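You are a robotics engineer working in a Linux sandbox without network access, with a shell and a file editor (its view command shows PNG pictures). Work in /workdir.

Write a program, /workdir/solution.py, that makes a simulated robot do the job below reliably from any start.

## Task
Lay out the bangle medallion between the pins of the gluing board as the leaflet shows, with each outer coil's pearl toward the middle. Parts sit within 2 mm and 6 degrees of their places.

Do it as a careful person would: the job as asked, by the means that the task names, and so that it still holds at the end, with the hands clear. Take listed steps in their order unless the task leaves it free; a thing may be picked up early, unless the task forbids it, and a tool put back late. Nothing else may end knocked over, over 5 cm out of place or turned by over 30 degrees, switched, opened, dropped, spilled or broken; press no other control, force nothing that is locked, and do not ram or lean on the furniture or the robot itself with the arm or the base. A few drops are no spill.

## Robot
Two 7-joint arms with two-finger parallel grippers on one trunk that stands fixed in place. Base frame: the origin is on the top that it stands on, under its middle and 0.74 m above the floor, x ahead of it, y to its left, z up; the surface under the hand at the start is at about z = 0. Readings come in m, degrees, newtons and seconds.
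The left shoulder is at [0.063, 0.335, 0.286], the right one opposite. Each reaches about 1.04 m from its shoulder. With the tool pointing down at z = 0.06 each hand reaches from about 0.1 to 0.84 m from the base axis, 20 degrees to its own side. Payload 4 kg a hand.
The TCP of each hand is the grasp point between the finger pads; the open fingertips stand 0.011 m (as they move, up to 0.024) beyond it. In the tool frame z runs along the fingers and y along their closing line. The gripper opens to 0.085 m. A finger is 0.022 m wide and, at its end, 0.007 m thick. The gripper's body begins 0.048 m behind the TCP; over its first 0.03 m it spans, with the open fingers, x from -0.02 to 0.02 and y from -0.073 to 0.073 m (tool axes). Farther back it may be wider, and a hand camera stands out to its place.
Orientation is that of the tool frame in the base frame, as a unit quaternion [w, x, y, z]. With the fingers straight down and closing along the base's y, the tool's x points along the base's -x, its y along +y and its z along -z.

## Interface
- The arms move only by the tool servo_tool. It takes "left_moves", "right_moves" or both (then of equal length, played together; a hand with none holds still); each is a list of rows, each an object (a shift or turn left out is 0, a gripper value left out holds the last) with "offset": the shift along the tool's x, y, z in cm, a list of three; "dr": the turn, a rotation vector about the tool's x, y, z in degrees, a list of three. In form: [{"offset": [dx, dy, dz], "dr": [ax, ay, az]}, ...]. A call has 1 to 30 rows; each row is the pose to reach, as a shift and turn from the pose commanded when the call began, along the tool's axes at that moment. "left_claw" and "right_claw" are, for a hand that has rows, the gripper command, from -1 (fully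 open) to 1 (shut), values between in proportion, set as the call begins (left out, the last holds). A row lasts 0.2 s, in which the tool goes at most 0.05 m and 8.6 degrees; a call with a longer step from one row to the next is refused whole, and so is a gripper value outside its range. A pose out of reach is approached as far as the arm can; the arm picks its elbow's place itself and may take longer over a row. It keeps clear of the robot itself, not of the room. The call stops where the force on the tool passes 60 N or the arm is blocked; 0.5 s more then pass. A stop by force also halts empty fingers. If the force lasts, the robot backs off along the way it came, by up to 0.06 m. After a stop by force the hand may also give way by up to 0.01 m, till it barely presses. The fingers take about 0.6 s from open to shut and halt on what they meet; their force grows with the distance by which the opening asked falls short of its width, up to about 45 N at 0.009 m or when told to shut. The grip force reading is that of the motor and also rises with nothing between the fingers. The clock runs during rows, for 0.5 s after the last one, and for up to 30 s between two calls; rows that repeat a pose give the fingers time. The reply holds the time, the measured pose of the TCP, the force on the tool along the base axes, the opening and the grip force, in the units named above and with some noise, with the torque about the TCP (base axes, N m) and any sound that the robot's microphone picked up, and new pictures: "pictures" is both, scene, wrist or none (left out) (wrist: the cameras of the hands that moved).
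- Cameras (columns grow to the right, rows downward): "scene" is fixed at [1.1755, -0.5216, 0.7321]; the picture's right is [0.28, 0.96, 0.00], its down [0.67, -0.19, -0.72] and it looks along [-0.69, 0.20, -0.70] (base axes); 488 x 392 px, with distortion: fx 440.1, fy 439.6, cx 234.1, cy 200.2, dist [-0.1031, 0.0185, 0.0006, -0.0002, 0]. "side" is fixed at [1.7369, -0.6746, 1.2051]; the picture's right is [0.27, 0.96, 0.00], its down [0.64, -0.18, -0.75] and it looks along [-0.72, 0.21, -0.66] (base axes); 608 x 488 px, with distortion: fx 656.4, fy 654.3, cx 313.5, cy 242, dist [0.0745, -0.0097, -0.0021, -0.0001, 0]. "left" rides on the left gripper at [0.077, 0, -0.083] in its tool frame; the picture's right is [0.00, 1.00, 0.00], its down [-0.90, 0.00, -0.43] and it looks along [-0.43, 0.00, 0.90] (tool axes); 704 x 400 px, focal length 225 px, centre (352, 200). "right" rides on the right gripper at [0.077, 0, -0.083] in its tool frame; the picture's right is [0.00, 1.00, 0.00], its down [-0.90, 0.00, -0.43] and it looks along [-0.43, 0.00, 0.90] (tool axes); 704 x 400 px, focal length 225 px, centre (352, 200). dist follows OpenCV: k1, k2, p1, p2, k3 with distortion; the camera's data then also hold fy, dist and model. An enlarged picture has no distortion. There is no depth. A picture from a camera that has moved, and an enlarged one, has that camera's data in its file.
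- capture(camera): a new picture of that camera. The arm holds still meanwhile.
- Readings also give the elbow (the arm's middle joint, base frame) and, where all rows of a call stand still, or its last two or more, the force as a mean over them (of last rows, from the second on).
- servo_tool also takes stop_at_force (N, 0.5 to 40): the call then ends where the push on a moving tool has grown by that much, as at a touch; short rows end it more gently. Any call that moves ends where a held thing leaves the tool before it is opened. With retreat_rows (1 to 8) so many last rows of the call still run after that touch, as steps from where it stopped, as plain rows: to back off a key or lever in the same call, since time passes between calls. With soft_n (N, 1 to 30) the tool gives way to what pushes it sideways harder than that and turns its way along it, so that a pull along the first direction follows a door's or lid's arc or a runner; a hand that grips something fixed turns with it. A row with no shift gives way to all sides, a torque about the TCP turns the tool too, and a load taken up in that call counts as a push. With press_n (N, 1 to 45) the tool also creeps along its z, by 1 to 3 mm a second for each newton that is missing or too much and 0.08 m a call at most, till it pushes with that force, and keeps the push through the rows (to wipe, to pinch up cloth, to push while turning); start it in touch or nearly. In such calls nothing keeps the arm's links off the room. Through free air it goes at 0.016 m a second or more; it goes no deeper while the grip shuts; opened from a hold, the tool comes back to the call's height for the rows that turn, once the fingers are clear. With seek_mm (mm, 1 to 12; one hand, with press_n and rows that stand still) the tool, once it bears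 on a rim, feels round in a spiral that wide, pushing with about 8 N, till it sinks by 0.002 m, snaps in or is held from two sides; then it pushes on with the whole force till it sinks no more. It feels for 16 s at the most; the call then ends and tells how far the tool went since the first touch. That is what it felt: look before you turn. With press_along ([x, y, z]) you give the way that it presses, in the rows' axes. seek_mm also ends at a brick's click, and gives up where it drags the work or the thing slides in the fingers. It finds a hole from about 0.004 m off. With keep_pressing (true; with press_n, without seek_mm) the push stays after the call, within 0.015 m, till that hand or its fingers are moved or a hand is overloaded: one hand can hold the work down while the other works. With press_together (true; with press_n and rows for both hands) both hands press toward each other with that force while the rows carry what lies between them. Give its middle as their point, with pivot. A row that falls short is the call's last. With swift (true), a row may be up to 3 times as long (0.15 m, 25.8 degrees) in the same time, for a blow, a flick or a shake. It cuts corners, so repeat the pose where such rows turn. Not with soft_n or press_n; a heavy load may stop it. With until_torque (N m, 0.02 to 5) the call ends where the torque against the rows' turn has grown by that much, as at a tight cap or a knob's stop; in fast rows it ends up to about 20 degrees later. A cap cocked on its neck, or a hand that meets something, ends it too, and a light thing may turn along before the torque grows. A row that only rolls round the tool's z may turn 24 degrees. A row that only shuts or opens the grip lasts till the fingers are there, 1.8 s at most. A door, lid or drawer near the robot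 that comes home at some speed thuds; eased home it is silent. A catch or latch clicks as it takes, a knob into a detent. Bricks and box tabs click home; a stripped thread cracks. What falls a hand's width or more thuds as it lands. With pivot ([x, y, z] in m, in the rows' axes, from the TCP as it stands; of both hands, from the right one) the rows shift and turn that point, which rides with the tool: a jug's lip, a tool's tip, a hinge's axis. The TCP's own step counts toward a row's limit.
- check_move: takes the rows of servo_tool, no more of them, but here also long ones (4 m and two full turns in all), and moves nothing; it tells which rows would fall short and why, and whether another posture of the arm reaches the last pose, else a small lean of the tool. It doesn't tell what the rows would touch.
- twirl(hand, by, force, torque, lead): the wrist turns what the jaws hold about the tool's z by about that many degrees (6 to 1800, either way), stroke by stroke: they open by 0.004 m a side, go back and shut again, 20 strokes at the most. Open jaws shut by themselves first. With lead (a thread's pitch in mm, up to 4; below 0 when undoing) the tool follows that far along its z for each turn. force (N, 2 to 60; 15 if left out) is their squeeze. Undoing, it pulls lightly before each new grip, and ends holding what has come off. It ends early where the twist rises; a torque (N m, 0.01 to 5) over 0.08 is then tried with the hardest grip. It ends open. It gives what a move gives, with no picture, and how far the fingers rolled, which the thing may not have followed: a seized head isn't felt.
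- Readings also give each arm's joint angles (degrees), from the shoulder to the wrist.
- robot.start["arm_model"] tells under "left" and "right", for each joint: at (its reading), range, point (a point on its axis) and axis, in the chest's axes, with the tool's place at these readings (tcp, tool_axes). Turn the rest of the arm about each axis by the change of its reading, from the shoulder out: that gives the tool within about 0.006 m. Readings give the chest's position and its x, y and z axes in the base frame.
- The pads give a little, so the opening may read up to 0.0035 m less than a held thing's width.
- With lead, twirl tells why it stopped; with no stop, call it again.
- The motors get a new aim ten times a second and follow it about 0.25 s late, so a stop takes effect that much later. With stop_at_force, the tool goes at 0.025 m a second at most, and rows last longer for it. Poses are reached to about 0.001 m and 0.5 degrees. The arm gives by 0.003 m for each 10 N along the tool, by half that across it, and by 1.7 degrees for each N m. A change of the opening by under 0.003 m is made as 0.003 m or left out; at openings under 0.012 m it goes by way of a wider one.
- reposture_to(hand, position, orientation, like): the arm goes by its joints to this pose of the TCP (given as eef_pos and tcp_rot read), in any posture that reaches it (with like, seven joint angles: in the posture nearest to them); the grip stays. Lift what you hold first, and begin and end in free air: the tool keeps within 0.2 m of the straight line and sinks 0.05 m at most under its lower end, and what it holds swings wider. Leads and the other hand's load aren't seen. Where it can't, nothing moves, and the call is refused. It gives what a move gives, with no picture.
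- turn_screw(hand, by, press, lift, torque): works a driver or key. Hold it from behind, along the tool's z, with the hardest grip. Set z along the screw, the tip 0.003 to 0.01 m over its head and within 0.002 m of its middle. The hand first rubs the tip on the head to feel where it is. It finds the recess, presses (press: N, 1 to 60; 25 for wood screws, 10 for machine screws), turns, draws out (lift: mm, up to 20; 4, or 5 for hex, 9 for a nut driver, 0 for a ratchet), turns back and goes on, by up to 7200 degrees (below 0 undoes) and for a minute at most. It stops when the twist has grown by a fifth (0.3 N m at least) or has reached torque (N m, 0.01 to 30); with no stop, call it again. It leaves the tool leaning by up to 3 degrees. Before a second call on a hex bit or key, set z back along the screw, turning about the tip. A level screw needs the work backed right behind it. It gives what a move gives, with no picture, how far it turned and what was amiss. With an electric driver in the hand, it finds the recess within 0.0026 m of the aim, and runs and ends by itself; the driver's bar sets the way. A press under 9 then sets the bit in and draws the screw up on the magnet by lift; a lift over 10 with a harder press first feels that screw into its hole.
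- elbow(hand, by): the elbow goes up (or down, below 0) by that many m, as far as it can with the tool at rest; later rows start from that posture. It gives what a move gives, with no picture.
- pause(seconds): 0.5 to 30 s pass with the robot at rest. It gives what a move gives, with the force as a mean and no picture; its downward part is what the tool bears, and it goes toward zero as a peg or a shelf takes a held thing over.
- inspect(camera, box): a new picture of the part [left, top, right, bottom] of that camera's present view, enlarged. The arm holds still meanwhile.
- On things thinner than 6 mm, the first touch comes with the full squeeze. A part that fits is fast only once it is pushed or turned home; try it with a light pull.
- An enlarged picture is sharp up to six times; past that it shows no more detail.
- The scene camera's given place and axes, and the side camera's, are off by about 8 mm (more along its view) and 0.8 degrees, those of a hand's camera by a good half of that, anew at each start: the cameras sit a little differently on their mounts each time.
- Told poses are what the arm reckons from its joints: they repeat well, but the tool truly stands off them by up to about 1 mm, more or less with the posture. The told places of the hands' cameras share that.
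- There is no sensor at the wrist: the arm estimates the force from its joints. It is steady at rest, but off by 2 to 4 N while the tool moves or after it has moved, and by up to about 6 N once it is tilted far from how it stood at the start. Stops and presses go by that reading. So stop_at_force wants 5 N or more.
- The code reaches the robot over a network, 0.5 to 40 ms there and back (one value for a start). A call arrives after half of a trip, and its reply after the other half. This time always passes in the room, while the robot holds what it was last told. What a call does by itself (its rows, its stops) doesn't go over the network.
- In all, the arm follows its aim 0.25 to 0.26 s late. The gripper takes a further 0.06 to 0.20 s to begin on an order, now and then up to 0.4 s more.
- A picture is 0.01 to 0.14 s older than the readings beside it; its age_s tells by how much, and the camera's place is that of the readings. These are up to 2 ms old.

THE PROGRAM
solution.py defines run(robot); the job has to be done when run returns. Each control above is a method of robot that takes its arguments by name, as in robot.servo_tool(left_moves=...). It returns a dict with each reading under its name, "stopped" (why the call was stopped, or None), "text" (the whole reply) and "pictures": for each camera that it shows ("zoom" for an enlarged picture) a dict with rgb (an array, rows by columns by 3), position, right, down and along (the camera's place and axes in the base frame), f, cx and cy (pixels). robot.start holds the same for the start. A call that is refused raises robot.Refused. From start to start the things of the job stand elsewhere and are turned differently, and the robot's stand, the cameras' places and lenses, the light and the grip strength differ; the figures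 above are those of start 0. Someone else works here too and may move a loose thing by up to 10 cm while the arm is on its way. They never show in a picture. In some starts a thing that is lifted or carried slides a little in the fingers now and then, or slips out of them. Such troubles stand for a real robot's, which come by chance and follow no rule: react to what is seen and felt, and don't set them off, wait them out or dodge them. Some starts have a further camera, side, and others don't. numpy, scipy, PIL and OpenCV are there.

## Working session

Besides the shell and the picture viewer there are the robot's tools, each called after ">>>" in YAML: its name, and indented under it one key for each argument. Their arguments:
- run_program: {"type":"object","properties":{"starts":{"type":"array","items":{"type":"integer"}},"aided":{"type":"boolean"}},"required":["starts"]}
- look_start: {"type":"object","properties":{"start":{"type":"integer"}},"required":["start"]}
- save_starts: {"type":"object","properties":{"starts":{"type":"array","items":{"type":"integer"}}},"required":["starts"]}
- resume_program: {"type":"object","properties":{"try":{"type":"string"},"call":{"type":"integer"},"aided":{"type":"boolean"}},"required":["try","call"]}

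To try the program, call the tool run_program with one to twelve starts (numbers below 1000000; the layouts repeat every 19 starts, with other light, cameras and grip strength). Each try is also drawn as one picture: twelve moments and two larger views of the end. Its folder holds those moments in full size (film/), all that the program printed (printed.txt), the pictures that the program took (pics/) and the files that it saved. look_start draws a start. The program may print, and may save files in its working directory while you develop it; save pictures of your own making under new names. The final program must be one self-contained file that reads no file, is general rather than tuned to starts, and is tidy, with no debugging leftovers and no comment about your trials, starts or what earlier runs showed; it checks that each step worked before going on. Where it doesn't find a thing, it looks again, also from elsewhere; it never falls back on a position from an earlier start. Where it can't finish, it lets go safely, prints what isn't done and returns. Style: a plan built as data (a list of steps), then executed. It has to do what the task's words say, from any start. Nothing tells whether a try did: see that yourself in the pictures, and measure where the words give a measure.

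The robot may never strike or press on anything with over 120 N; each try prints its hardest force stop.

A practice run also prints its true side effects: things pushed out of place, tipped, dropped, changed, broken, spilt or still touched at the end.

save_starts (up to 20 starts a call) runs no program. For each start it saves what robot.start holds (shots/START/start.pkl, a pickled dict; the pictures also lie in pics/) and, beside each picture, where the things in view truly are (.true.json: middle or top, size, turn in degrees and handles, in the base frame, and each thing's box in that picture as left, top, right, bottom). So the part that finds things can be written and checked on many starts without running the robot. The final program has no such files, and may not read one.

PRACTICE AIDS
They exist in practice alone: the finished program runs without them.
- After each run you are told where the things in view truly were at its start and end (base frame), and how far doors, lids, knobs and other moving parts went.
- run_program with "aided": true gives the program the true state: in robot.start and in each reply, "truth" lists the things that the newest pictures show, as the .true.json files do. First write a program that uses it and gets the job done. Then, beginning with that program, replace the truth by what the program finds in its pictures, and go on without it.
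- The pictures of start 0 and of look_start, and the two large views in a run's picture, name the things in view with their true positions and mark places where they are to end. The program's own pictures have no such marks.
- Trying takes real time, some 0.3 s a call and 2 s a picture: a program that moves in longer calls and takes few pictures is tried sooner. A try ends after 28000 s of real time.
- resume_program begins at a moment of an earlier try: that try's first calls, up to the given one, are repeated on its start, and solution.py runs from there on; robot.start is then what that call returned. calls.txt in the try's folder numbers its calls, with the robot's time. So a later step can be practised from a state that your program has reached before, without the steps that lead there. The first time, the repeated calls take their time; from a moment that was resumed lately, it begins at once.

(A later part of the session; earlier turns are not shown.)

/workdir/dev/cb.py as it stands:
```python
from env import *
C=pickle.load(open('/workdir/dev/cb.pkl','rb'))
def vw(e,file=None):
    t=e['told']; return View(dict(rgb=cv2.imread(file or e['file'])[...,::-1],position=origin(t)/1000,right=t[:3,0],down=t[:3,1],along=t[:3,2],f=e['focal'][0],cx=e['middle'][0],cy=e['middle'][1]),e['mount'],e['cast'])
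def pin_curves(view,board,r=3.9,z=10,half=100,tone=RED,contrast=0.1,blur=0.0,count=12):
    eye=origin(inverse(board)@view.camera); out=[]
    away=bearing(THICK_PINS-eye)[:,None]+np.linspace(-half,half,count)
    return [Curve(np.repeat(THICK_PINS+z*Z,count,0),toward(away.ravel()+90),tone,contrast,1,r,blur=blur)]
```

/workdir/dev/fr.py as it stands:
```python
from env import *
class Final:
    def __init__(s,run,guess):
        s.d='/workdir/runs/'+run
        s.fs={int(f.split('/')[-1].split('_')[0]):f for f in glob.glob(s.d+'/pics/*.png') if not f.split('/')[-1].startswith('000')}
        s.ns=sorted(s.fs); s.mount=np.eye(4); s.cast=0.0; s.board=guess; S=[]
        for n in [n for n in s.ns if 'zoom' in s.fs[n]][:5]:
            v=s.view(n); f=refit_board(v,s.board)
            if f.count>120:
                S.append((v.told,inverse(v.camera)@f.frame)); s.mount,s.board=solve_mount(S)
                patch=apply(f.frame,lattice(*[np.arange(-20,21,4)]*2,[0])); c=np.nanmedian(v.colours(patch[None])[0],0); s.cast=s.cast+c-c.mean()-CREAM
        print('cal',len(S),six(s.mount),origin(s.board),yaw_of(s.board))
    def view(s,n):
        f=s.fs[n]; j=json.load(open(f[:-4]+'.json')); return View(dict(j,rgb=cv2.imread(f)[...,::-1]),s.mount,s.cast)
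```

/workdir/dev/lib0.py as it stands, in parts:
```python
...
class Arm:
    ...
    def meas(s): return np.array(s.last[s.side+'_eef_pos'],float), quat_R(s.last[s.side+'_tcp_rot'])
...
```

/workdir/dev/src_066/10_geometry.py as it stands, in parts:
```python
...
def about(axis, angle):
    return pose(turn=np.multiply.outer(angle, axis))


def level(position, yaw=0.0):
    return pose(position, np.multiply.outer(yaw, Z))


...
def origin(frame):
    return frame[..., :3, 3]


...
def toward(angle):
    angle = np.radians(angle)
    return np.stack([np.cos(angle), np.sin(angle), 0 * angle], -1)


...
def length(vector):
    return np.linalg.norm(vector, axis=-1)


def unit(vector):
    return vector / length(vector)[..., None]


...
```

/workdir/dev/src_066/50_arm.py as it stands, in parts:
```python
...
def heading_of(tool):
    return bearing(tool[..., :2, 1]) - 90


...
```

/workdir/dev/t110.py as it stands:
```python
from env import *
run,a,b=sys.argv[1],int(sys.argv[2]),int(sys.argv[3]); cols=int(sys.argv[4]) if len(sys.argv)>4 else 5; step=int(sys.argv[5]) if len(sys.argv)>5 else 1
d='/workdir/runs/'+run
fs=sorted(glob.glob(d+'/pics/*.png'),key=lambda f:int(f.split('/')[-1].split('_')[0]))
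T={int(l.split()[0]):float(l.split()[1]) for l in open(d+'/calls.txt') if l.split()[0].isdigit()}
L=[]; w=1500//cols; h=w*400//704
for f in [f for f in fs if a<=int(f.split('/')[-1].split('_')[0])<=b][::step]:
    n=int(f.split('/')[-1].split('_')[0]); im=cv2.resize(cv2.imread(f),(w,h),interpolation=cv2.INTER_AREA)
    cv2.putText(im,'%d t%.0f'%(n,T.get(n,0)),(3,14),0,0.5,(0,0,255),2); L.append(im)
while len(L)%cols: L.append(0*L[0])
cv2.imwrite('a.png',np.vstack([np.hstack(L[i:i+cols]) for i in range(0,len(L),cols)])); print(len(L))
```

View /workdir/dev/a.png

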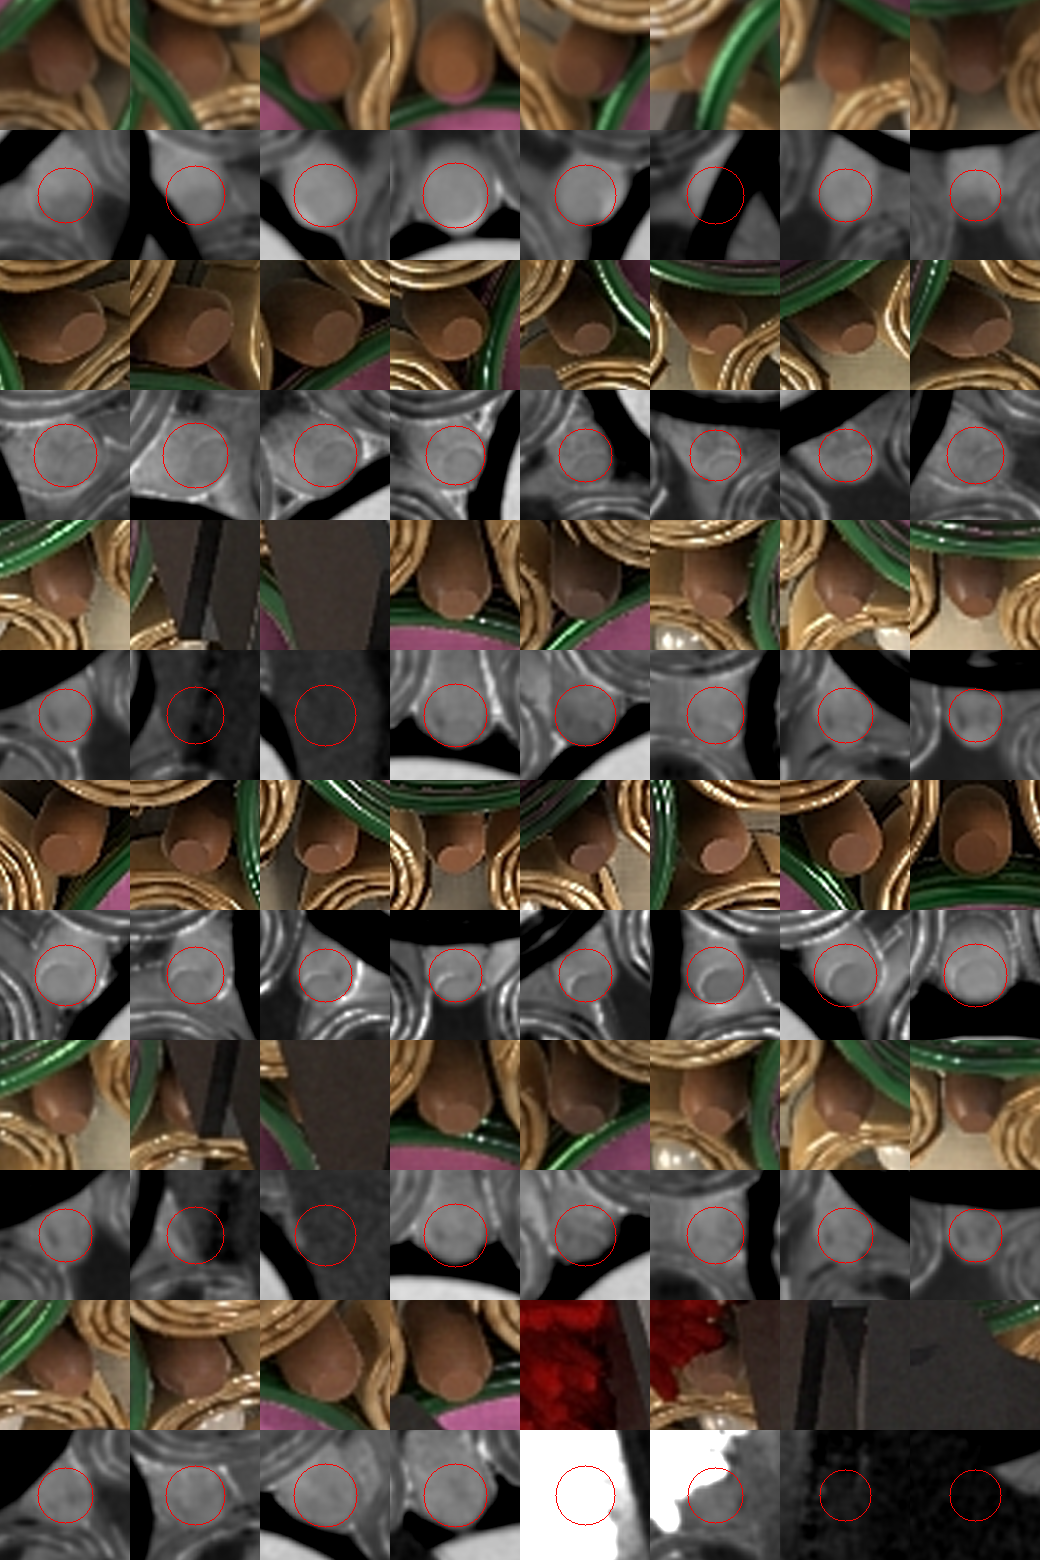

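```bash
cd /workdir/dev; cat > t117.py <<'EOF'
from cb import *
NAMES={'pearl':'loose pearl','hanging ring':'hanging ring','pompom':'tight pompom','coil':'pearl coil'}
R={}
for c in C:
    if c['next']!='measure': continue
    fits=[f for f in c['nexte']['fits'] if f['frame'] is not None]
    if not fits or fits[-1]['kind'] not in NAMES: continue
    f=fits[-1]; B=[t for t in c['truth'] if t['name']=='gluing board']; T=[t for t in c['truth'] if t['name']==NAMES[f['kind']]]
    if not B or not T: continue
    t=min(T,key=lambda t:length(1000*np.array(t['centre'])-origin(f['frame'])))
    true=(1000*(np.array(t['centre'])-B[0]['centre']))*[1,1,0]; meas=origin(f['frame']-c['after'])*[1,1,0]
    if length(meas-true)>6: continue
    e=meas-true; away=toward(heading_of(c['told']@about(Z,-90))) ; away=unit(-c['told'][:3,1]*[1,1,0]+c['told'][:3,2]*[1,1,0]*0)
    R.setdefault((f['kind'],c['review'],c['after'][1,3]>0),[]).append((e[0],e[1],e@away,e@np.cross(Z,away),*true[:2],*meas[:2]))
for k,r in sorted(R.items()):
    r=np.array(r); print(k,len(r),'err xy',r[:,:2].mean(0),r[:,:2].std(0),'view',r[:,2:4].mean(0),r[:,2:4].std(0),*(('true',r[:,4:6].mean(0),'meas',r[:,6:].mean(0),r[:,6:].std(0)) if k[0]=='pearl' else ()))
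EOF
python t117.py; cat > t118.py <<'EOF'
from fr import *
F=Final('066_start128',level((496.5,-451,18),-135))
print([ (n) for n in F.ns if n>400])
EOF
python t118.py; python t110.py 066_start128 405 440 6
```

```text
('coil', False, np.False_) 299 err xy [0.18 0.03] [0.79 0.72] view [ 0.26 -0.15] [0.86 0.59]
('coil', False, np.True_) 90 err xy [0.28 0.2 ] [0.83 0.78] view [ 0.44 -0.22] [0.87 0.65]
('coil', True, np.False_) 195 err xy [-0.12  0.06] [0.69 0.58] view [-0.15  0.05] [0.69 0.58]
('coil', True, np.True_) 37 err xy [0.02 0.23] [0.52 0.59] view [0.15 0.11] [0.54 0.59]
('hanging ring', False, np.False_) 26 err xy [-0.25  0.45] [0.69 0.6 ] view [-0.49 -0.11] [0.61 0.69]
('hanging ring', False, np.True_) 6 err xy [ 0.18 -0.14] [0.42 0.77] view [-0.63  0.02] [0.46 0.46]
('hanging ring', True, np.False_) 26 err xy [0.49 1.14] [0.5  0.41] view [-1.2   0.29] [0.4  0.51]
('hanging ring', True, np.True_) 8 err xy [-0.64  0.91] [0.3  0.37] view [-0.85 -0.09] [0.72 0.45]
('pearl', False, np.False_) 29 err xy [-0.41  0.16] [0.51 0.41] view [-0.2  -0.41] [0.41 0.5 ] true [ 0.14 -0.52] meas [-0.27 -0.36] [0.81 0.63]
('pearl', False, np.True_) 10 err xy [0.19 0.26] [0.34 0.41] view [ 0.21 -0.12] [0.38 0.43] true [-0.4 -1.3] meas [-0.21 -1.04] [0.91 1.97]
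('pearl', True, np.False_) 27 err xy [-0.41 -0.09] [0.59 0.4 ] view [ 0.07 -0.38] [0.4  0.61] true [ 0.33 -0.41] meas [-0.07 -0.5 ] [0.47 0.71]
('pearl', True, np.True_) 7 err xy [0.04 0.06] [0.36 0.43] view [-0.1  -0.07] [0.48 0.26] true [0.29 0.29] meas [0.33 0.34] [0.43 0.28]
('pompom', False, np.False_) 35 err xy [0.16 0.22] [0.57 0.6 ] view [0.25 0.12] [0.63 0.53]
('pompom', False, np.True_) 8 err xy [ 0.35 -0.2 ] [0.5  0.38] view [-0.   -0.41] [0.33 0.54]
('pompom', True, np.False_) 12 err xy [-0.15 -0.25] [0.66 0.48] view [ 0.19 -0.24] [0.5  0.65]
('pompom', True, np.True_) 7 err xy [ 0.29 -0.21] [0.46 0.41] view [ 0.29 -0.06] [0.59 0.25]
cal 5 [ 2.86  1.25 -4.4  -0.41  0.1   0.11] [ 496.97 -450.37   17.72] -135.25951781698086
[403, 404, 407, 408, 410, 412, 423, 424, 436, 444, 445, 448, 449, 451, 453, 455, 461, 462, 467, 470, 471, 473, 475, 482, 483, 486, 490, 491, 493, 495, 501, 502, 510, 517, 529, 538, 539, 541, 543, 544, 545, 547, 548, 549, 551, 552, 553, 555, 556, 557, 560, 561, 562, 564, 565, 566, 568, 569, 570, 572, 573, 574, 576, 578, 579, 582, 583, 585, 586, 587, 589, 590, 591, 593, 594, 595]
12
```

```bash
cd /workdir; ls; wc -l src/*.py; cmp solution.py dev/final_v5.py && echo same; cat src/00_head.py src/10_geometry.py src/20_view.py
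```

```text
__pycache__
dev
pics
runs
shots
solution.py
src
start0
   19 src/00_head.py
   79 src/10_geometry.py
   96 src/20_view.py
   91 src/30_fit.py
   85 src/40_board.py
  225 src/45_parts.py
  208 src/50_arm.py
  113 src/60_ground.py
   41 src/70_plan.py
  673 src/80_job.py
 1630 total
same
"""Lay out the bangle medallion between the pins of the gluing board.

Lengths are in mm and angles in degrees. Poses are 4 x 4 matrices in the base frame.
One arm does the job, guided by the camera on its hand: it finds the board, calibrates
the camera on it, surveys the table and then works through PLAN, part by part.
"""
from dataclasses import dataclass, replace
from itertools import islice

import cv2
import numpy as np
from scipy import ndimage, optimize
from scipy.spatial.transform import Rotation


class Setback(Exception):
    """An attempt went wrong in a way that another attempt may put right."""


# ---------------------------------------------------------------- geometry

X, Y, Z = np.eye(3)
inverse = np.linalg.inv


def pose(position=(0, 0, 0), turn=(0, 0, 0)):
    """Poses from positions and rotation vectors; leading axes broadcast."""
    position, turn = np.broadcast_arrays(np.asarray(position, float), np.asarray(turn, float))
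    result = np.zeros(position.shape[:-1] + (4, 4))
    rotation = Rotation.from_rotvec(np.radians(turn).reshape(-1, 3)).as_matrix()
    result[..., :3, :3] = rotation.reshape(position.shape + (3,))
    result[..., :3, 3] = position
    result[..., 3, 3] = 1
    return result


def about(axis, angle):
    return pose(turn=np.multiply.outer(angle, axis))


def level(position, yaw=0.0):
    return pose(position, np.multiply.outer(yaw, Z))


def raised(frame, height):
    return pose(np.multiply.outer(height, Z)) @ frame


def origin(frame):
    return frame[..., :3, 3]


def turn_of(frame):
    return Rotation.from_matrix(frame[..., :3, :3]).as_rotvec(degrees=True)


def yaw_of(frame):
    return bearing(frame[..., :2, 0])


def lean_of(frame):
    return np.degrees(np.arccos(np.clip(np.abs(frame[..., 2, 2]), 0, 1)))


def apply(frame, points):
    return np.asarray(points, float) @ np.swapaxes(frame[..., :3, :3], -1, -2) + frame[..., None, :3, 3]


def bearing(vector):
    return np.degrees(np.arctan2(vector[..., 1], vector[..., 0]))


def toward(angle):
    angle = np.radians(angle)
    return np.stack([np.cos(angle), np.sin(angle), 0 * angle], -1)


def wrapped(angle):
    return (angle + 180) % 360 - 180


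def length(vector):
    return np.linalg.norm(vector, axis=-1)


def unit(vector):
    return vector / length(vector)[..., None]


def apart(first, second):
    """Level distance between two poses."""
    return length(origin(first)[..., :2] - origin(second)[..., :2])


def lattice(*axes):
    return np.stack(np.meshgrid(*axes, indexing="ij"), -1).reshape(-1, len(axes)).astype(float)


# ---------------------------------------------------------------- pictures

# A tone is a weighted sum of the logarithms of red, green and blue.
BRIGHT = (1 / 3, 1 / 3, 1 / 3)
WARM = (1, 0, -1)
PINK = (1, -2, 1)
GREEN = (-1, 1, 0)
RED = (1, -1, 0)
BROWN = (2 / 3, -1 / 3, -4 / 3)


class View:
    """A picture with its camera: mount is its true pose in its told one, cast its colour cast."""

    def __init__(self, picture, mount=np.eye(4), cast=0.0):
        self.rgb = np.ascontiguousarray(picture["rgb"], np.uint8)
        axes = np.array([picture["right"], picture["down"], picture["along"]], float).T
        self.told = pose(1000 * np.array(picture["position"]), Rotation.from_matrix(axes).as_rotvec(degrees=True))
        self.mount = mount
        self.focal = np.array([picture["f"], picture.get("fy", picture["f"])])
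        self.middle = np.array([picture["cx"], picture["cy"]])
        self.distortion = picture.get("dist", (0, 0))[:2]
        self.logs = cv2.GaussianBlur(np.log(self.rgb + np.float32(10)), (0, 0), 0.7) - np.float32(cast)

    @property
    def camera(self):
        return self.told @ self.mount

    def pixels(self, points):
        seen = apply(inverse(self.camera), points)
        flat = seen[..., :2] / np.maximum(seen[..., 2:], 1e-3)
        square = np.minimum((flat ** 2).sum(-1, keepdims=True), 1.5)
        flat = flat * (1 + self.distortion[0] * square + self.distortion[1] * square ** 2)
        return np.clip(flat * self.focal + self.middle, -1e4, 1e4)

    def rays(self, pixels):
        flat = (pixels - self.middle) / self.focal
        return unit(np.column_stack([flat, np.ones(len(pixels))]) @ self.camera[:3, :3].T)

    def grain(self, point):
        """What one pixel measures at that point."""
        return max((point - origin(self.camera)) @ self.camera[:3, 2], 20.0) / self.focal[0]

    def colours(self, points, blur=0.0):
        """Log colours at an array of points of shape (rows, columns, 3); NaN outside the picture."""
        logs = cv2.GaussianBlur(self.logs, (0, 0), blur) if blur > 0.7 else self.logs
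        where = self.pixels(points).astype(np.float32)
        return cv2.remap(logs, where, None, cv2.INTER_LINEAR, borderValue=(np.nan,) * 3)


class Chart:
    """A view redrawn as a square map of the xy plane of a frame."""

    def __init__(self, view, frame, half, step):
        self.frame, self.step, self.count = frame, step, int(half / step)
        ticks = np.arange(-self.count, self.count + 1) * step
        self.points = apply(frame, lattice(ticks, ticks, [0])).reshape(len(ticks), len(ticks), 3)
        logs = view.colours(self.points, 0.4 * step / view.grain(origin(frame)))
        self.seen = np.isfinite(logs).all(-1)
        fill = np.median(logs[self.seen], 0) if self.seen.any() else 0
        self.logs = np.where(self.seen[..., None], logs, fill).astype(np.float32)

    def tone(self, weights):
        return self.logs @ np.float32(weights)

    def band(self, image, inner, outer, weight=np.ones_like):
        """The mean of the image over a ring about each cell, weighted by a function of the angle round it."""
        reach = int(outer / self.step) + 1
        rows, columns = np.ogrid[-reach:reach + 1, -reach:reach + 1]
        radius = np.hypot(rows, columns) * self.step
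        kernel = np.clip(np.minimum(radius - inner if inner else np.inf, outer - radius) / self.step + 0.5, 0, 1)
        kernel = kernel * weight(np.arctan2(columns, rows)) / kernel.sum()
        return cv2.filter2D(np.float32(image), -1, np.float32(kernel))

    def roundness(self, inner, outer):
        """How far the lines in a ring about each cell run round that cell; 1 at best."""
        bright = self.tone(BRIGHT)
        slope = (cv2.Sobel(bright, -1, 0, 1) + 1j * cv2.Sobel(bright, -1, 1, 0)) / (8 * self.step)
        lines = slope ** 2 / (np.abs(slope) ** 2 + 0.03 ** 2)
        return (self.band(lines.real, inner, outer, lambda angle: np.cos(2 * angle))
                + self.band(lines.imag, inner, outer, lambda angle: np.sin(2 * angle)))

    def peaks(self, score, spacing, least):
        """The cells of the local maxima of a score, best first."""
        top = ndimage.maximum_filter(score, 2 * int(spacing / self.step) + 1)
        cells = np.argwhere((score == top) & (score > least) & self.seen)
        return cells[np.argsort(-score[tuple(cells.T)])]

    def read(self, image, cells):
        cells = np.clip(np.rint(cells).astype(int), 0, 2 * self.count)
        return image[cells[..., 0], cells[..., 1]]

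    def frame_at(self, cell, yaw=0.0):
        return self.frame @ level(np.append((np.asarray(cell) - self.count) * self.step, 0), yaw)
```

```bash
cd /workdir; cat src/30_fit.py src/40_board.py
```

```text
# ---------------------------------------------------------------- fitting outlines to pictures

@dataclass
class Curve:
    """A dark line (side 0), or a border whose tone is higher inside (1) or outside (-1); with no tone, any border."""
    points: np.ndarray
    tangents: np.ndarray
    tone: tuple = BRIGHT
    contrast: float = 0.08
    side: int = 0
    swell: float = 0.0          # the border of a tube or ball lies this far out from the points
    ground: tuple = (-9, 9)     # the warmth allowed on both sides of it
    blur: float = 0.0           # for a border with broad, even ground on both sides
    upper: bool = False         # only where it faces upward, for a thing that lies on others of its colour


@dataclass
class Fit:
    frame: np.ndarray
    share: float                # of the curves' points in view, those that the pictures bear out
    count: int


def best_fit(fits):
    return max(fits, key=lambda found: found.count)


def circle(radius, count, centre=(0, 0, 0), **traits):
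    angles = np.arange(count) * 360 / count
    return Curve(centre + radius * toward(angles), toward(angles + 90), **traits)


def trace(view, curve, frame, reach):
    """Seek a curve within reach of where the frame puts it.

    Gives a row for each point found: the point, the normal of the plane of sight in which it
    was found and that plane's distance from the base origin; also how many points were in view.
    """
    eye = origin(view.camera)
    points, tangents = apply(frame, curve.points), curve.tangents @ frame[:3, :3].T
    outward = unit(np.cross(tangents, eye - points))
    step = max(view.grain(origin(frame)) / 2, 0.05)
    flank = max(int(round(max(1.5 * curve.blur, 0.3 if curve.side else 0.55) / step)), 3 if curve.side else 5)
    span = int(reach / step) + 2
    offsets = np.arange(-span - flank, span + flank + 1) * step + curve.swell
    colours = view.colours(points[:, None] + offsets[:, None] * outward[:, None])
    if curve.blur:
        colours = ndimage.gaussian_filter1d(colours, curve.blur / step, axis=1, mode="nearest")
    inner, middle, outer = colours[:, :-2 * flank], colours[:, flank:-flank], colours[:, 2 * flank:]
    if curve.tone is None:
        strength = shape = length(inner - outer)
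    elif curve.side:
        strength = shape = curve.side * (inner - outer) @ curve.tone
    else:
        strength = np.minimum((inner - middle) @ curve.tone, (outer - middle) @ curve.tone)
        shape = ((inner + outer) / 2 - middle) @ curve.tone
    allowed = (colours @ WARM > curve.ground[0]) & (colours @ WARM < curve.ground[1])
    strength = np.where(allowed[:, :-2 * flank] & allowed[:, 2 * flank:], strength, 0)
    nearness = 1 - 0.4 * np.abs(np.arange(-span, span + 1)) / span
    best = np.clip(np.argmax(np.nan_to_num(strength) * nearness, 1), 1, 2 * span - 1)
    rows = np.arange(len(points))
    before, at, after = (shape[rows, best + k] for k in (-1, 0, 1))
    nudge = np.clip(0.5 * (before - after) / np.minimum(before - 2 * at + after, -1e-6), -2, 2)
    in_view = np.isfinite(middle[:, span, 0]) & (curve.side * outward[:, 2] > (0.1 if curve.upper else -2))
    found = in_view & (strength[rows, best] > curve.contrast) & np.isfinite(nudge)
    spots = points + (offsets[best + flank] + step * nudge)[:, None] * outward
    normals = unit(np.cross(tangents, eye - spots))
    table = np.column_stack([curve.points, normals, normals @ eye - curve.swell])
    return table[found], int(in_view.sum())


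def fit(views, curves, guess, slack, reaches):
    """Refine a pose on the views. slack tells how far the guess may be off in its own axes: across, up, lean, yaw."""
    axes = np.kron(np.eye(2), guess[:3, :3])
    stiffness = axes * np.array(slack, float)[[0, 0, 1, 2, 2, 3]] ** -2 @ axes.T
    frame = guess
    for reach in reaches:
        traces = [trace(view, curve, frame, reach) for view in views for curve in curves]
        local, normals, distances = np.split(np.vstack([table for table, _ in traces]), [3, 6], 1)
        for _ in range(6):
            points = apply(frame, local)
            misses = (normals * points).sum(1) - distances[:, 0]
            slopes = np.hstack([normals, np.radians(np.cross(points - origin(frame), normals))])
            weighted = slopes.T * 6 / (1 + (4 * misses / reach) ** 2)
            drift = np.append(origin(frame) - origin(guess), turn_of(frame @ inverse(guess)))
            change = -np.linalg.solve(weighted @ slopes + stiffness, weighted @ misses + stiffness @ drift)
            frame = pose(origin(frame) + change[:3], change[3:]) @ pose(-origin(frame)) @ frame
    count = int((np.abs(misses) < 0.45 * reaches[-1]).sum())
    return Fit(frame, count / max(sum(seen for _, seen in traces), 1), count)


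# ---------------------------------------------------------------- the board

# The board's frame lies in the middle of its top, with x toward the post.
BOARD_HEIGHT = 18.0
BOARD_HALF = np.array([130.0, 80.0])
CREAM = np.array([0.12, 0.05, -0.17])    # its log colour, less the brightness
SLOT_ANGLES = np.arange(8) * 45.0
SLOTS = 49.1 * toward(SLOT_ANGLES)
POST = np.array([88.93, 0, 0])
NEST = np.array([-85.6, 0, 0])
THICK_PINS = 38.5 * toward(SLOT_ANGLES + 22.5)
THIN_PINS = np.vstack([63.95 * toward(SLOT_ANGLES + 9.75), 63.95 * toward(SLOT_ANGLES - 9.75),
                       NEST + 21.45 * toward(np.array([70, 110, 180, 250, 290.0]))])
# Rows of x, y, radius and height.
PINS = np.array([(*pin[:2], *size) for pins, size in (
    (THICK_PINS, (4.2, 10.5)), (THICK_PINS, (3.2, 13)), (THIN_PINS, (1.6, 5.5)), ([POST], (16, 5.5))) for pin in pins])
PRINTED_CIRCLES = [(np.zeros(3), 33.4), (POST, 23.9), (NEST, 19.9), *((slot, 14.9) for slot in SLOTS)]


def board_curves(view, board, taken):
    """The printed circles and the post's foot but for the seats taken, and the edges seen against the table."""
    def free(centre):
        return all(apart(pose(centre), seat) > 5 for seat in taken)

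    curves = [circle(radius, int(2.2 * radius), centre, contrast=0.06, ground=(0.12, 0.58))
              for centre, radius in PRINTED_CIRCLES if free(centre)]
    eye = origin(inverse(board) @ view.camera)
    if free(POST):
        facing = bearing(eye - POST) + np.linspace(-80, 80, 24)
        curves.append(Curve(POST + 16 * toward(facing), toward(facing + 90), BROWN, 0.2, 1, blur=0.4))
    for quarter in range(4):
        outward, along = toward(90.0 * quarter), toward(90.0 * quarter + 90)
        distance, half = np.roll(BOARD_HALF, quarter)
        if eye @ outward < distance - 5:
            points = distance * outward + np.outer(np.arange(8 - half, half - 7, 4), along)
            curves.append(Curve(points, np.tile(along, (len(points), 1)), WARM, 0.08, 1, -0.35, (-0.3, 0.58), 0.8))
    return curves


def likeness(samples, pattern):
    samples = samples - samples.mean(-1, keepdims=True)
    return samples @ unit(pattern - pattern.mean()) / (length(samples) + 1e-3)


def spot_board(view, around, half, step):
    """How well the best place for the board matches the view (1 at best), and that rough pose."""
    chart = Chart(view, level([*around[:2], BOARD_HEIGHT]), half, step)
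    spots = lattice(np.arange(-146, 147, 4), np.arange(-94, 95, 4), [0])
    inside = (np.abs(spots[:, :2]) < BOARD_HALF).all(1)
    brown = (length(spots - POST) < 16) | (length(spots[:, None] - THICK_PINS).min(1) < 4.5)
    warm, bright, dusky = chart.tone(WARM), chart.tone(BRIGHT), chart.tone(BROWN)
    yaws = np.arange(0, 360, step)
    offsets = apply(about(Z, yaws), spots - POST)[..., :2] / step
    best = (0.0, chart.frame)
    for cell in chart.peaks(chart.band(dusky, 0, 13) - chart.band(dusky, 21, 30), 15, 0.2)[:20]:
        scores = (likeness(chart.read(warm, cell + offsets), inside + 1.5 * brown)
                  - likeness(chart.read(bright, cell + offsets[:, inside]), 1.0 * brown[inside])) / 2
        if scores.max() > best[0]:
            best = (scores.max(), chart.frame_at(cell, yaws[scores.argmax()]) @ pose(-POST))
    return best


def refit_board(view, guess, taken=()):
    """The board's pose in a view, from a guess that may be off by a finger's width."""
    curves, shifts = board_curves(view, guess, taken), lattice([-8, 0, 8], [-8, 0, 8], [0])
    return best_fit(fit([view], curves, start, (10, 8, 1.5, 5), (5, 3, 2, 1.2, 0.8)) for start in guess @ pose(shifts))


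def solve_mount(sightings):
    """The camera's mount and the board's pose that best agree with pairs of (told camera, board in camera)."""
    marks = lattice([-60, 60], [-40, 40], [0])
    first = sightings[0][0] @ sightings[0][1]

    def unpack(values):
        return pose(values[:3], values[3:6]), level(values[6:9], values[9])

    def misses(values):
        mount, board = unpack(values)
        seen = [apply(told @ mount @ board_seen, marks) - apply(board, marks) for told, board_seen in sightings]
        return np.concatenate([np.ravel(seen), values[:3] / 8, values[3:6], [values[8] - BOARD_HEIGHT]])

    answer = optimize.least_squares(misses, [0] * 6 + [*origin(first), yaw_of(first)], loss="soft_l1")
    return unpack(answer.x)
```

```bash
cd /workdir; cat src/45_parts.py
```

```text
# ---------------------------------------------------------------- the parts

# A part's frame lies in the middle of its foot; a coil's x points to its pearl.
# The groove between a coil's turns: its radius at every 6 degrees.
GROOVE = np.array([
    937, 962, 990, 1012, 1019, 1033, 1059, 1078, 1087, 1096, 1105, 1119, 1127, 1130, 1132, 1132, 1141, 1145, 1135,
    1131, 1132, 1131, 1123, 1114, 1107, 1094, 1084, 1075, 1066, 1061, 1054, 1044, 1036, 1037, 1039, 1038, 1040,
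    1046, 1060, 1075, 1075, 1068, 1070, 1074, 1080, 1084, 1084, 1080, 1078, 1082, 1092, 1098, 1087, 1084, 1088,
    1103, 1116, 1118, 1126, 1137, 1153, 1181, 1192, 1204, 1219, 1234, 1240, 1246, 1258, 1269, 1287, 1285, 1291,
    1302, 1307, 1308, 1318, 1325, 1324, 1315, 1311, 1312, 1315, 1304, 1294, 1289, 1279, 1273, 1278, 1262, 1255,
    1248, 1250, 1242, 1238, 1240, 1246, 1259, 1260, 1258, 1258, 1263, 1268, 1267, 1261, 1262, 1261, 1263, 1260,
    1257, 1254, 1249, 1256, 1268, 1269, 1271, 1285, 1299, 1317, 1324, 1344, 1368, 1385, 1423]) / 100
GROOVE_ANGLES = -86.6 + 6.0 * np.arange(len(GROOVE))
GROOVE_HEIGHT = 9.8
GROOVE_POINTS = GROOVE[:, None] * toward(GROOVE_ANGLES) + GROOVE_HEIGHT * Z
# Ways in which a fallen coil may lie on other things.
TUMBLES = np.array([pose(5 * Z), pose(10 * Z)] + [
    pose((2 + lean / 4) * Z, lean * toward(way)) for lean in (12, 24, 36, 48) for way in range(0, 360, 720 // lean)])
BANGLE_BORE = 30.5
REST_HEIGHT = 16.0
STAND_HEIGHT = 12.0


@dataclass(frozen=True, eq=False)
class Mark:
    """How a part shows from above: a ring whose tone is higher than in the rings beside it."""
    tone: tuple
    ring: tuple
    beside: tuple       # the last of these lies outside the part
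    contrast: float
    warm: tuple         # the usual range of the ring's own colour; sunlight or shade may take it beyond
    pink: tuple
    height: float
    wound: bool = False     # whether lines run round it, which tell it even among its like


@dataclass(frozen=True, eq=False)
class Kind:
    name: str
    body: tuple         # pairs of radius and height
    levels: tuple       # the heights at which it may lie, likeliest first
    mark: Mark
    curves: list
    width: float        # between the pads
    waist: float        # the height at which the pads take it
    bite: float         # how far inside the pads' edges that point should lie
    lowest: float       # how low the fingertips may go
    graze: float = 0.0  # how far they may press into what it lies on
    force: float = 12   # the least with which the pads should press
    share: float = 0.3  # of its curves, what has to be seen
    reaches: tuple = (3, 1.5, 0.8, 0.6)
    slant: float = 3    # the angle from above at which it is best measured
    ball: bool = False
    elusive: bool = False   # easily mistaken from afar and easily knocked, so it is sought before the work begins

    @property
    def radius(self):
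        return self.body[0][0]


@dataclass(eq=False)
class Part:
    kind: Kind
    frame: np.ndarray
    traced: bool = False    # whether its place is known from more than a survey


def tube(radius, height, girth, tone, contrast):
    return [circle(radius, 90, height * Z, tone=tone, contrast=contrast, side=side, swell=side * girth)
            for side in (1, -1)]


def ball(radius, height, tone, contrast):
    return [circle(0, 72, height * Z, tone=tone, contrast=contrast, side=1, swell=radius)]


CENTRE = Kind(
    "centre piece", ((33.5, 1.2), (15, 11)), (0, BOARD_HEIGHT),
    Mark(PINK, (19, 31), ((0, 13), (36, 42)), 0.2, (0, 0.5), (0.5, 1.2), 1),
    [circle(33.15, 120, 0.6 * Z, tone=PINK, contrast=0.2, side=1, swell=0.4)],
    width=29.5, waist=8, bite=4.5, lowest=2.5)
COIL = Kind(
    "coil", ((15, 10),), (0, BOARD_HEIGHT),
    Mark(BROWN, (9, 14), ((19, 25),), 0.2, (0.3, 1.1), (-0.5, -0.09), 8, wound=True),
    [Curve(GROOVE_POINTS, unit(np.gradient(GROOVE_POINTS, axis=0)))],
    width=29.5, waist=9, bite=4, lowest=1, share=0.72, reaches=(0.8, 0.6, 0.5))
BANGLE = Kind(
    "bangle", ((33.5, 3),), (REST_HEIGHT, 0, BOARD_HEIGHT + 10),
    Mark(GREEN, (30.5, 33.5), ((26, 29), (35, 38)), 0.1, (-1.5, 0.4), (-4, -0.15), 1.5),
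    tube(31.95, 1.5, 1.25, GREEN, 0.25),
    width=66.8, waist=1.5, bite=3.3, lowest=-4, graze=2.3, share=0.45, reaches=(3, 1.6, 1.2), slant=25)
PEARL = Kind(
    "pearl", ((4.5, 9),), (STAND_HEIGHT, 0, BOARD_HEIGHT),
    Mark(BRIGHT, (0, 3), ((5.5, 8.5),), 0.1, (0, 0.5), (-0.25, 0.15), 4.5),
    ball(4.45, 4.5, None, 0.15),
    width=8.8, waist=4.5, bite=1.8, lowest=2.5, share=0.45, reaches=(2, 1, 0.6), ball=True, elusive=True)
RING = Kind(
    "hanging ring", ((24, 7),), (0, BOARD_HEIGHT),
    Mark(WARM, (17.5, 23.5), ((10, 15), (26, 31)), 0.2, (0.8, 2.5), (-0.9, 0.3), 3.5),
    tube(20.5, 3.5, 3.5, WARM, 0.2),
    width=48, waist=3.5, bite=2.5, lowest=0.8)
POMPOM = Kind(
    "pompom", ((22, 40),), (0, BOARD_HEIGHT),
    Mark(RED, (0, 19), ((27, 35),), 0.8, (1, 3), (1, 3), 17),
    ball(21.5, 15.5, RED, 0.3),
    width=38, waist=17, bite=8, lowest=5, force=5, reaches=(6, 5, 5), ball=True)


def spot(view, kind, around, half, step=1.0):
    """Where the view shows the kind's mark near a level frame: pairs of (score, frame), odd colours last."""
    mark = kind.mark
    chart = Chart(view, raised(around, mark.height), half, step)
    tone = chart.tone(mark.tone)
    score = chart.band(tone, *mark.ring) - np.max([chart.band(tone, *ring) for ring in mark.beside], 0)
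    if mark.wound:
        score += 8 * (chart.roundness(mark.ring[0] - 2, mark.ring[1] + 2.5) - 0.2)
    colours, whole = chart.band(chart.logs, *mark.ring), chart.band(chart.seen, *mark.ring)
    spokes = toward(np.arange(48) * 7.5)[:, :2] / step
    found = []
    for cell in chart.peaks(score, 12, mark.contrast):
        tints = np.array([WARM, PINK]) @ colours[tuple(cell)]
        oddness = np.abs(tints - np.clip(tints, *np.transpose([mark.warm, mark.pink]))) @ (1, 2)
        if whole[tuple(cell)] > 0.8 and oddness < 0.45:
            ring, outside = (chart.read(tone, cell + np.multiply.outer(np.linspace(*radii, 5), spokes)).mean(0)
                             for radii in (mark.ring, mark.beside[-1]))
            weakest = (ring - outside).reshape(8, -1).mean(1).min()
            merit = (score[tuple(cell)] + 2 * weakest) / 3 - 5 * (oddness > 0) - oddness
            found.append((merit, raised(chart.frame_at(cell), -mark.height)))
    return sorted(found, key=lambda pair: -pair[0])


def top_bangle(views, seat, guess):
    """The pose of a bangle on or over a seat, told from those below it by views from opposite sides; or None."""
    curves = [replace(curve, upper=True, swell=1.5 * curve.side) for curve in BANGLE.curves]
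    starts = [guess, seat]
    for shift, lean, ways in ((2, 6, np.arange(0, 360, 60)), (6.5, 12, np.arange(0, 360, 36))):
        starts += list(seat @ pose(shift * toward(ways) + 3 * Z, lean * toward(ways - 90)))
    fits = [fit(views, curves, start, (3, 3, 8, 0.01), (3, 1.6, 1)) for start in starts]
    fits = [found for found in fits if origin(found.frame - seat)[2] > -2 and found.share > BANGLE.share]
    return best_fit(fits) if fits else None


def find_foot(views, middle):
    """The way from a pompom's middle to its flat foot, where no strands stand out; None if the views don't show it."""
    turn, slope = lattice(np.arange(0, 360, 6), np.arange(0, 127, 6)).T
    ways, total, weight = level(middle, turn) @ about(Y, slope), 0.1, np.full(len(turn), 0.1)
    cap = unit(np.vstack([Z + radius * toward(np.arange(0, 360, 3.6 / radius)) for radius in (0.1, 0.2, 0.3, 0.4)]))
    for view in views:
        red, grain = np.float32(view.logs @ RED > 1), view.grain(middle)
        fine, coarse = (cv2.GaussianBlur(red * view.logs[..., 0], (0, 0), blur / grain)
                        / (cv2.GaussianBlur(red, (0, 0), blur / grain) + 1e-3) for blur in (0.3, 1))
        facing = ways[:, :3, 2] @ unit(origin(view.camera) - middle)
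        # Edge on, the foot shows as a gap in the outline; face on, as a smooth patch that lies deeper.
        pixels = view.pixels(apply(ways, np.multiply.outer(20 - 7 * np.maximum(facing, 0), cap)))
        strands = cv2.remap(red * np.abs(fine - coarse), np.float32(pixels), None, cv2.INTER_LINEAR).mean(1)
        say = np.clip(facing + 0.2, 0, 1)
        total, weight = total + say * strands / (np.median(strands[facing > 0]) + 1e-6), weight + say
    roughness = total / weight
    return ways[roughness.argmin(), :3, 2] if roughness.min() < 0.38 else None


def align_groove(view, guess, doubt):
    """The coil's pose near the guess at which its groove lies on the darkest lines."""
    chart = Chart(view, guess @ pose(GROOVE_HEIGHT * Z), 15 + doubt, 0.25)
    bright = chart.tone(BRIGHT)
    lines = np.clip(cv2.GaussianBlur(bright, (0, 0), 3) - cv2.GaussianBlur(bright, (0, 0), 0.7), -0.2, 0.2)
    reach, best = int(15 / chart.step), (-np.inf, guess)
    for yaw in range(0, 360, 8):
        pattern = np.zeros((2 * reach + 1,) * 2, np.float32)
        pattern[tuple(np.rint(apply(about(Z, yaw), GROOVE_POINTS)[:, :2] / chart.step).astype(int).T + reach)] = 1
        _, score, _, (column, row) = cv2.minMaxLoc(cv2.matchTemplate(lines, pattern, cv2.TM_CCORR))
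        if score > best[0]:
            best = (score, chart.frame_at((row + reach, column + reach), yaw) @ pose(-GROOVE_HEIGHT * Z))
    return best[1]


def groove_turn(view, frame):
    """How far a coil is turned from the frame, told by the ends and the bends of its groove."""
    def bends(unwound):
        blurs = [ndimage.gaussian_filter(unwound, (1, width), mode=("wrap", "nearest")) for width in (1.5, 6)]
        lines = np.clip(blurs[0] - blurs[1], -0.25, 0.25)
        return np.fft.rfft(lines - ndimage.gaussian_filter1d(lines, 7, axis=0, mode="wrap"), axis=0)

    radii, angles = np.arange(7, 16, 0.1), np.arange(GROOVE_ANGLES[0] - 3, GROOVE_ANGLES[-1] + 4).astype(int)
    pattern = np.zeros((360, len(radii)))
    beside = radii - np.interp(angles, GROOVE_ANGLES, GROOVE)[:, None]
    np.add.at(pattern, angles % 360, -0.6 * np.exp(-5 * beside ** 2))
    points = apply(frame, toward(np.arange(360.0))[:, None] * radii[:, None] + GROOVE_HEIGHT * Z)
    seen = np.nan_to_num(view.colours(points) @ BRIGHT)
    return wrapped(np.fft.irfft((bends(seen) * bends(pattern).conj()).sum(1), 1440).argmax() / 4)


def locate(view, kind, guess, doubt=4.0):
    """The part's pose within the doubt of the guess, or None if the view doesn't show it there."""
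    def refine(start, lean):
        return fit([view], kind.curves, start, (3, 0.1 if kind.ball else 3, lean, 0.01), kind.reaches)

    hub = kind.curves[0].points[0]
    sight = unit(origin(inverse(guess) @ view.camera) - hub)
    if kind.ball and sight[2] < 0.55:
        # From the side, a ball's outline tells its height rather than its distance: turn it to face the camera.
        swivel = pose(hub, np.degrees(np.arccos(sight[2])) * unit(np.cross(Z, sight))) @ pose(-hub)
        found = locate(view, kind, guess @ swivel, doubt)
        return found and replace(found, frame=found.frame @ inverse(swivel))
    if kind is COIL:
        starts = [align_groove(view, guess, doubt)]
    else:
        count = round(doubt / kind.reaches[0] / 1.5)
        ticks = np.arange(-count, count + 1) * doubt / max(count, 1)
        starts = guess @ pose(lattice(ticks, ticks, [0]))
    lean = 0.01 if kind.ball else 8
    found = best_fit(refine(start, lean) for start in starts)
    plain = refine(pose(origin(found.frame - guess)) @ guess @ about(Z, yaw_of(inverse(guess) @ found.frame)), 0.01)
    if plain.count > 0.9 * found.count:
        found, lean = plain, 0.01
    for _ in range(3 if kind is COIL else 0):
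        found = refine(found.frame @ about(Z, groove_turn(view, found.frame)), lean)
    middle = origin(found.frame @ pose(kind.waist * Z))
    facing = unit(origin(view.camera) - middle) @ found.frame[:3, 2]
    needed = kind.share * (np.clip(facing / 0.8, 0.8, 1) ** 1.5 if kind is COIL else 1)
    if kind is PEARL and np.median(view.colours(middle + lattice([-2, 0, 2], [-2, 0, 2], [0])[None]) @ RED) > 0.18:
        return None
    return found if found.share > needed and found.count > 15 else None
```

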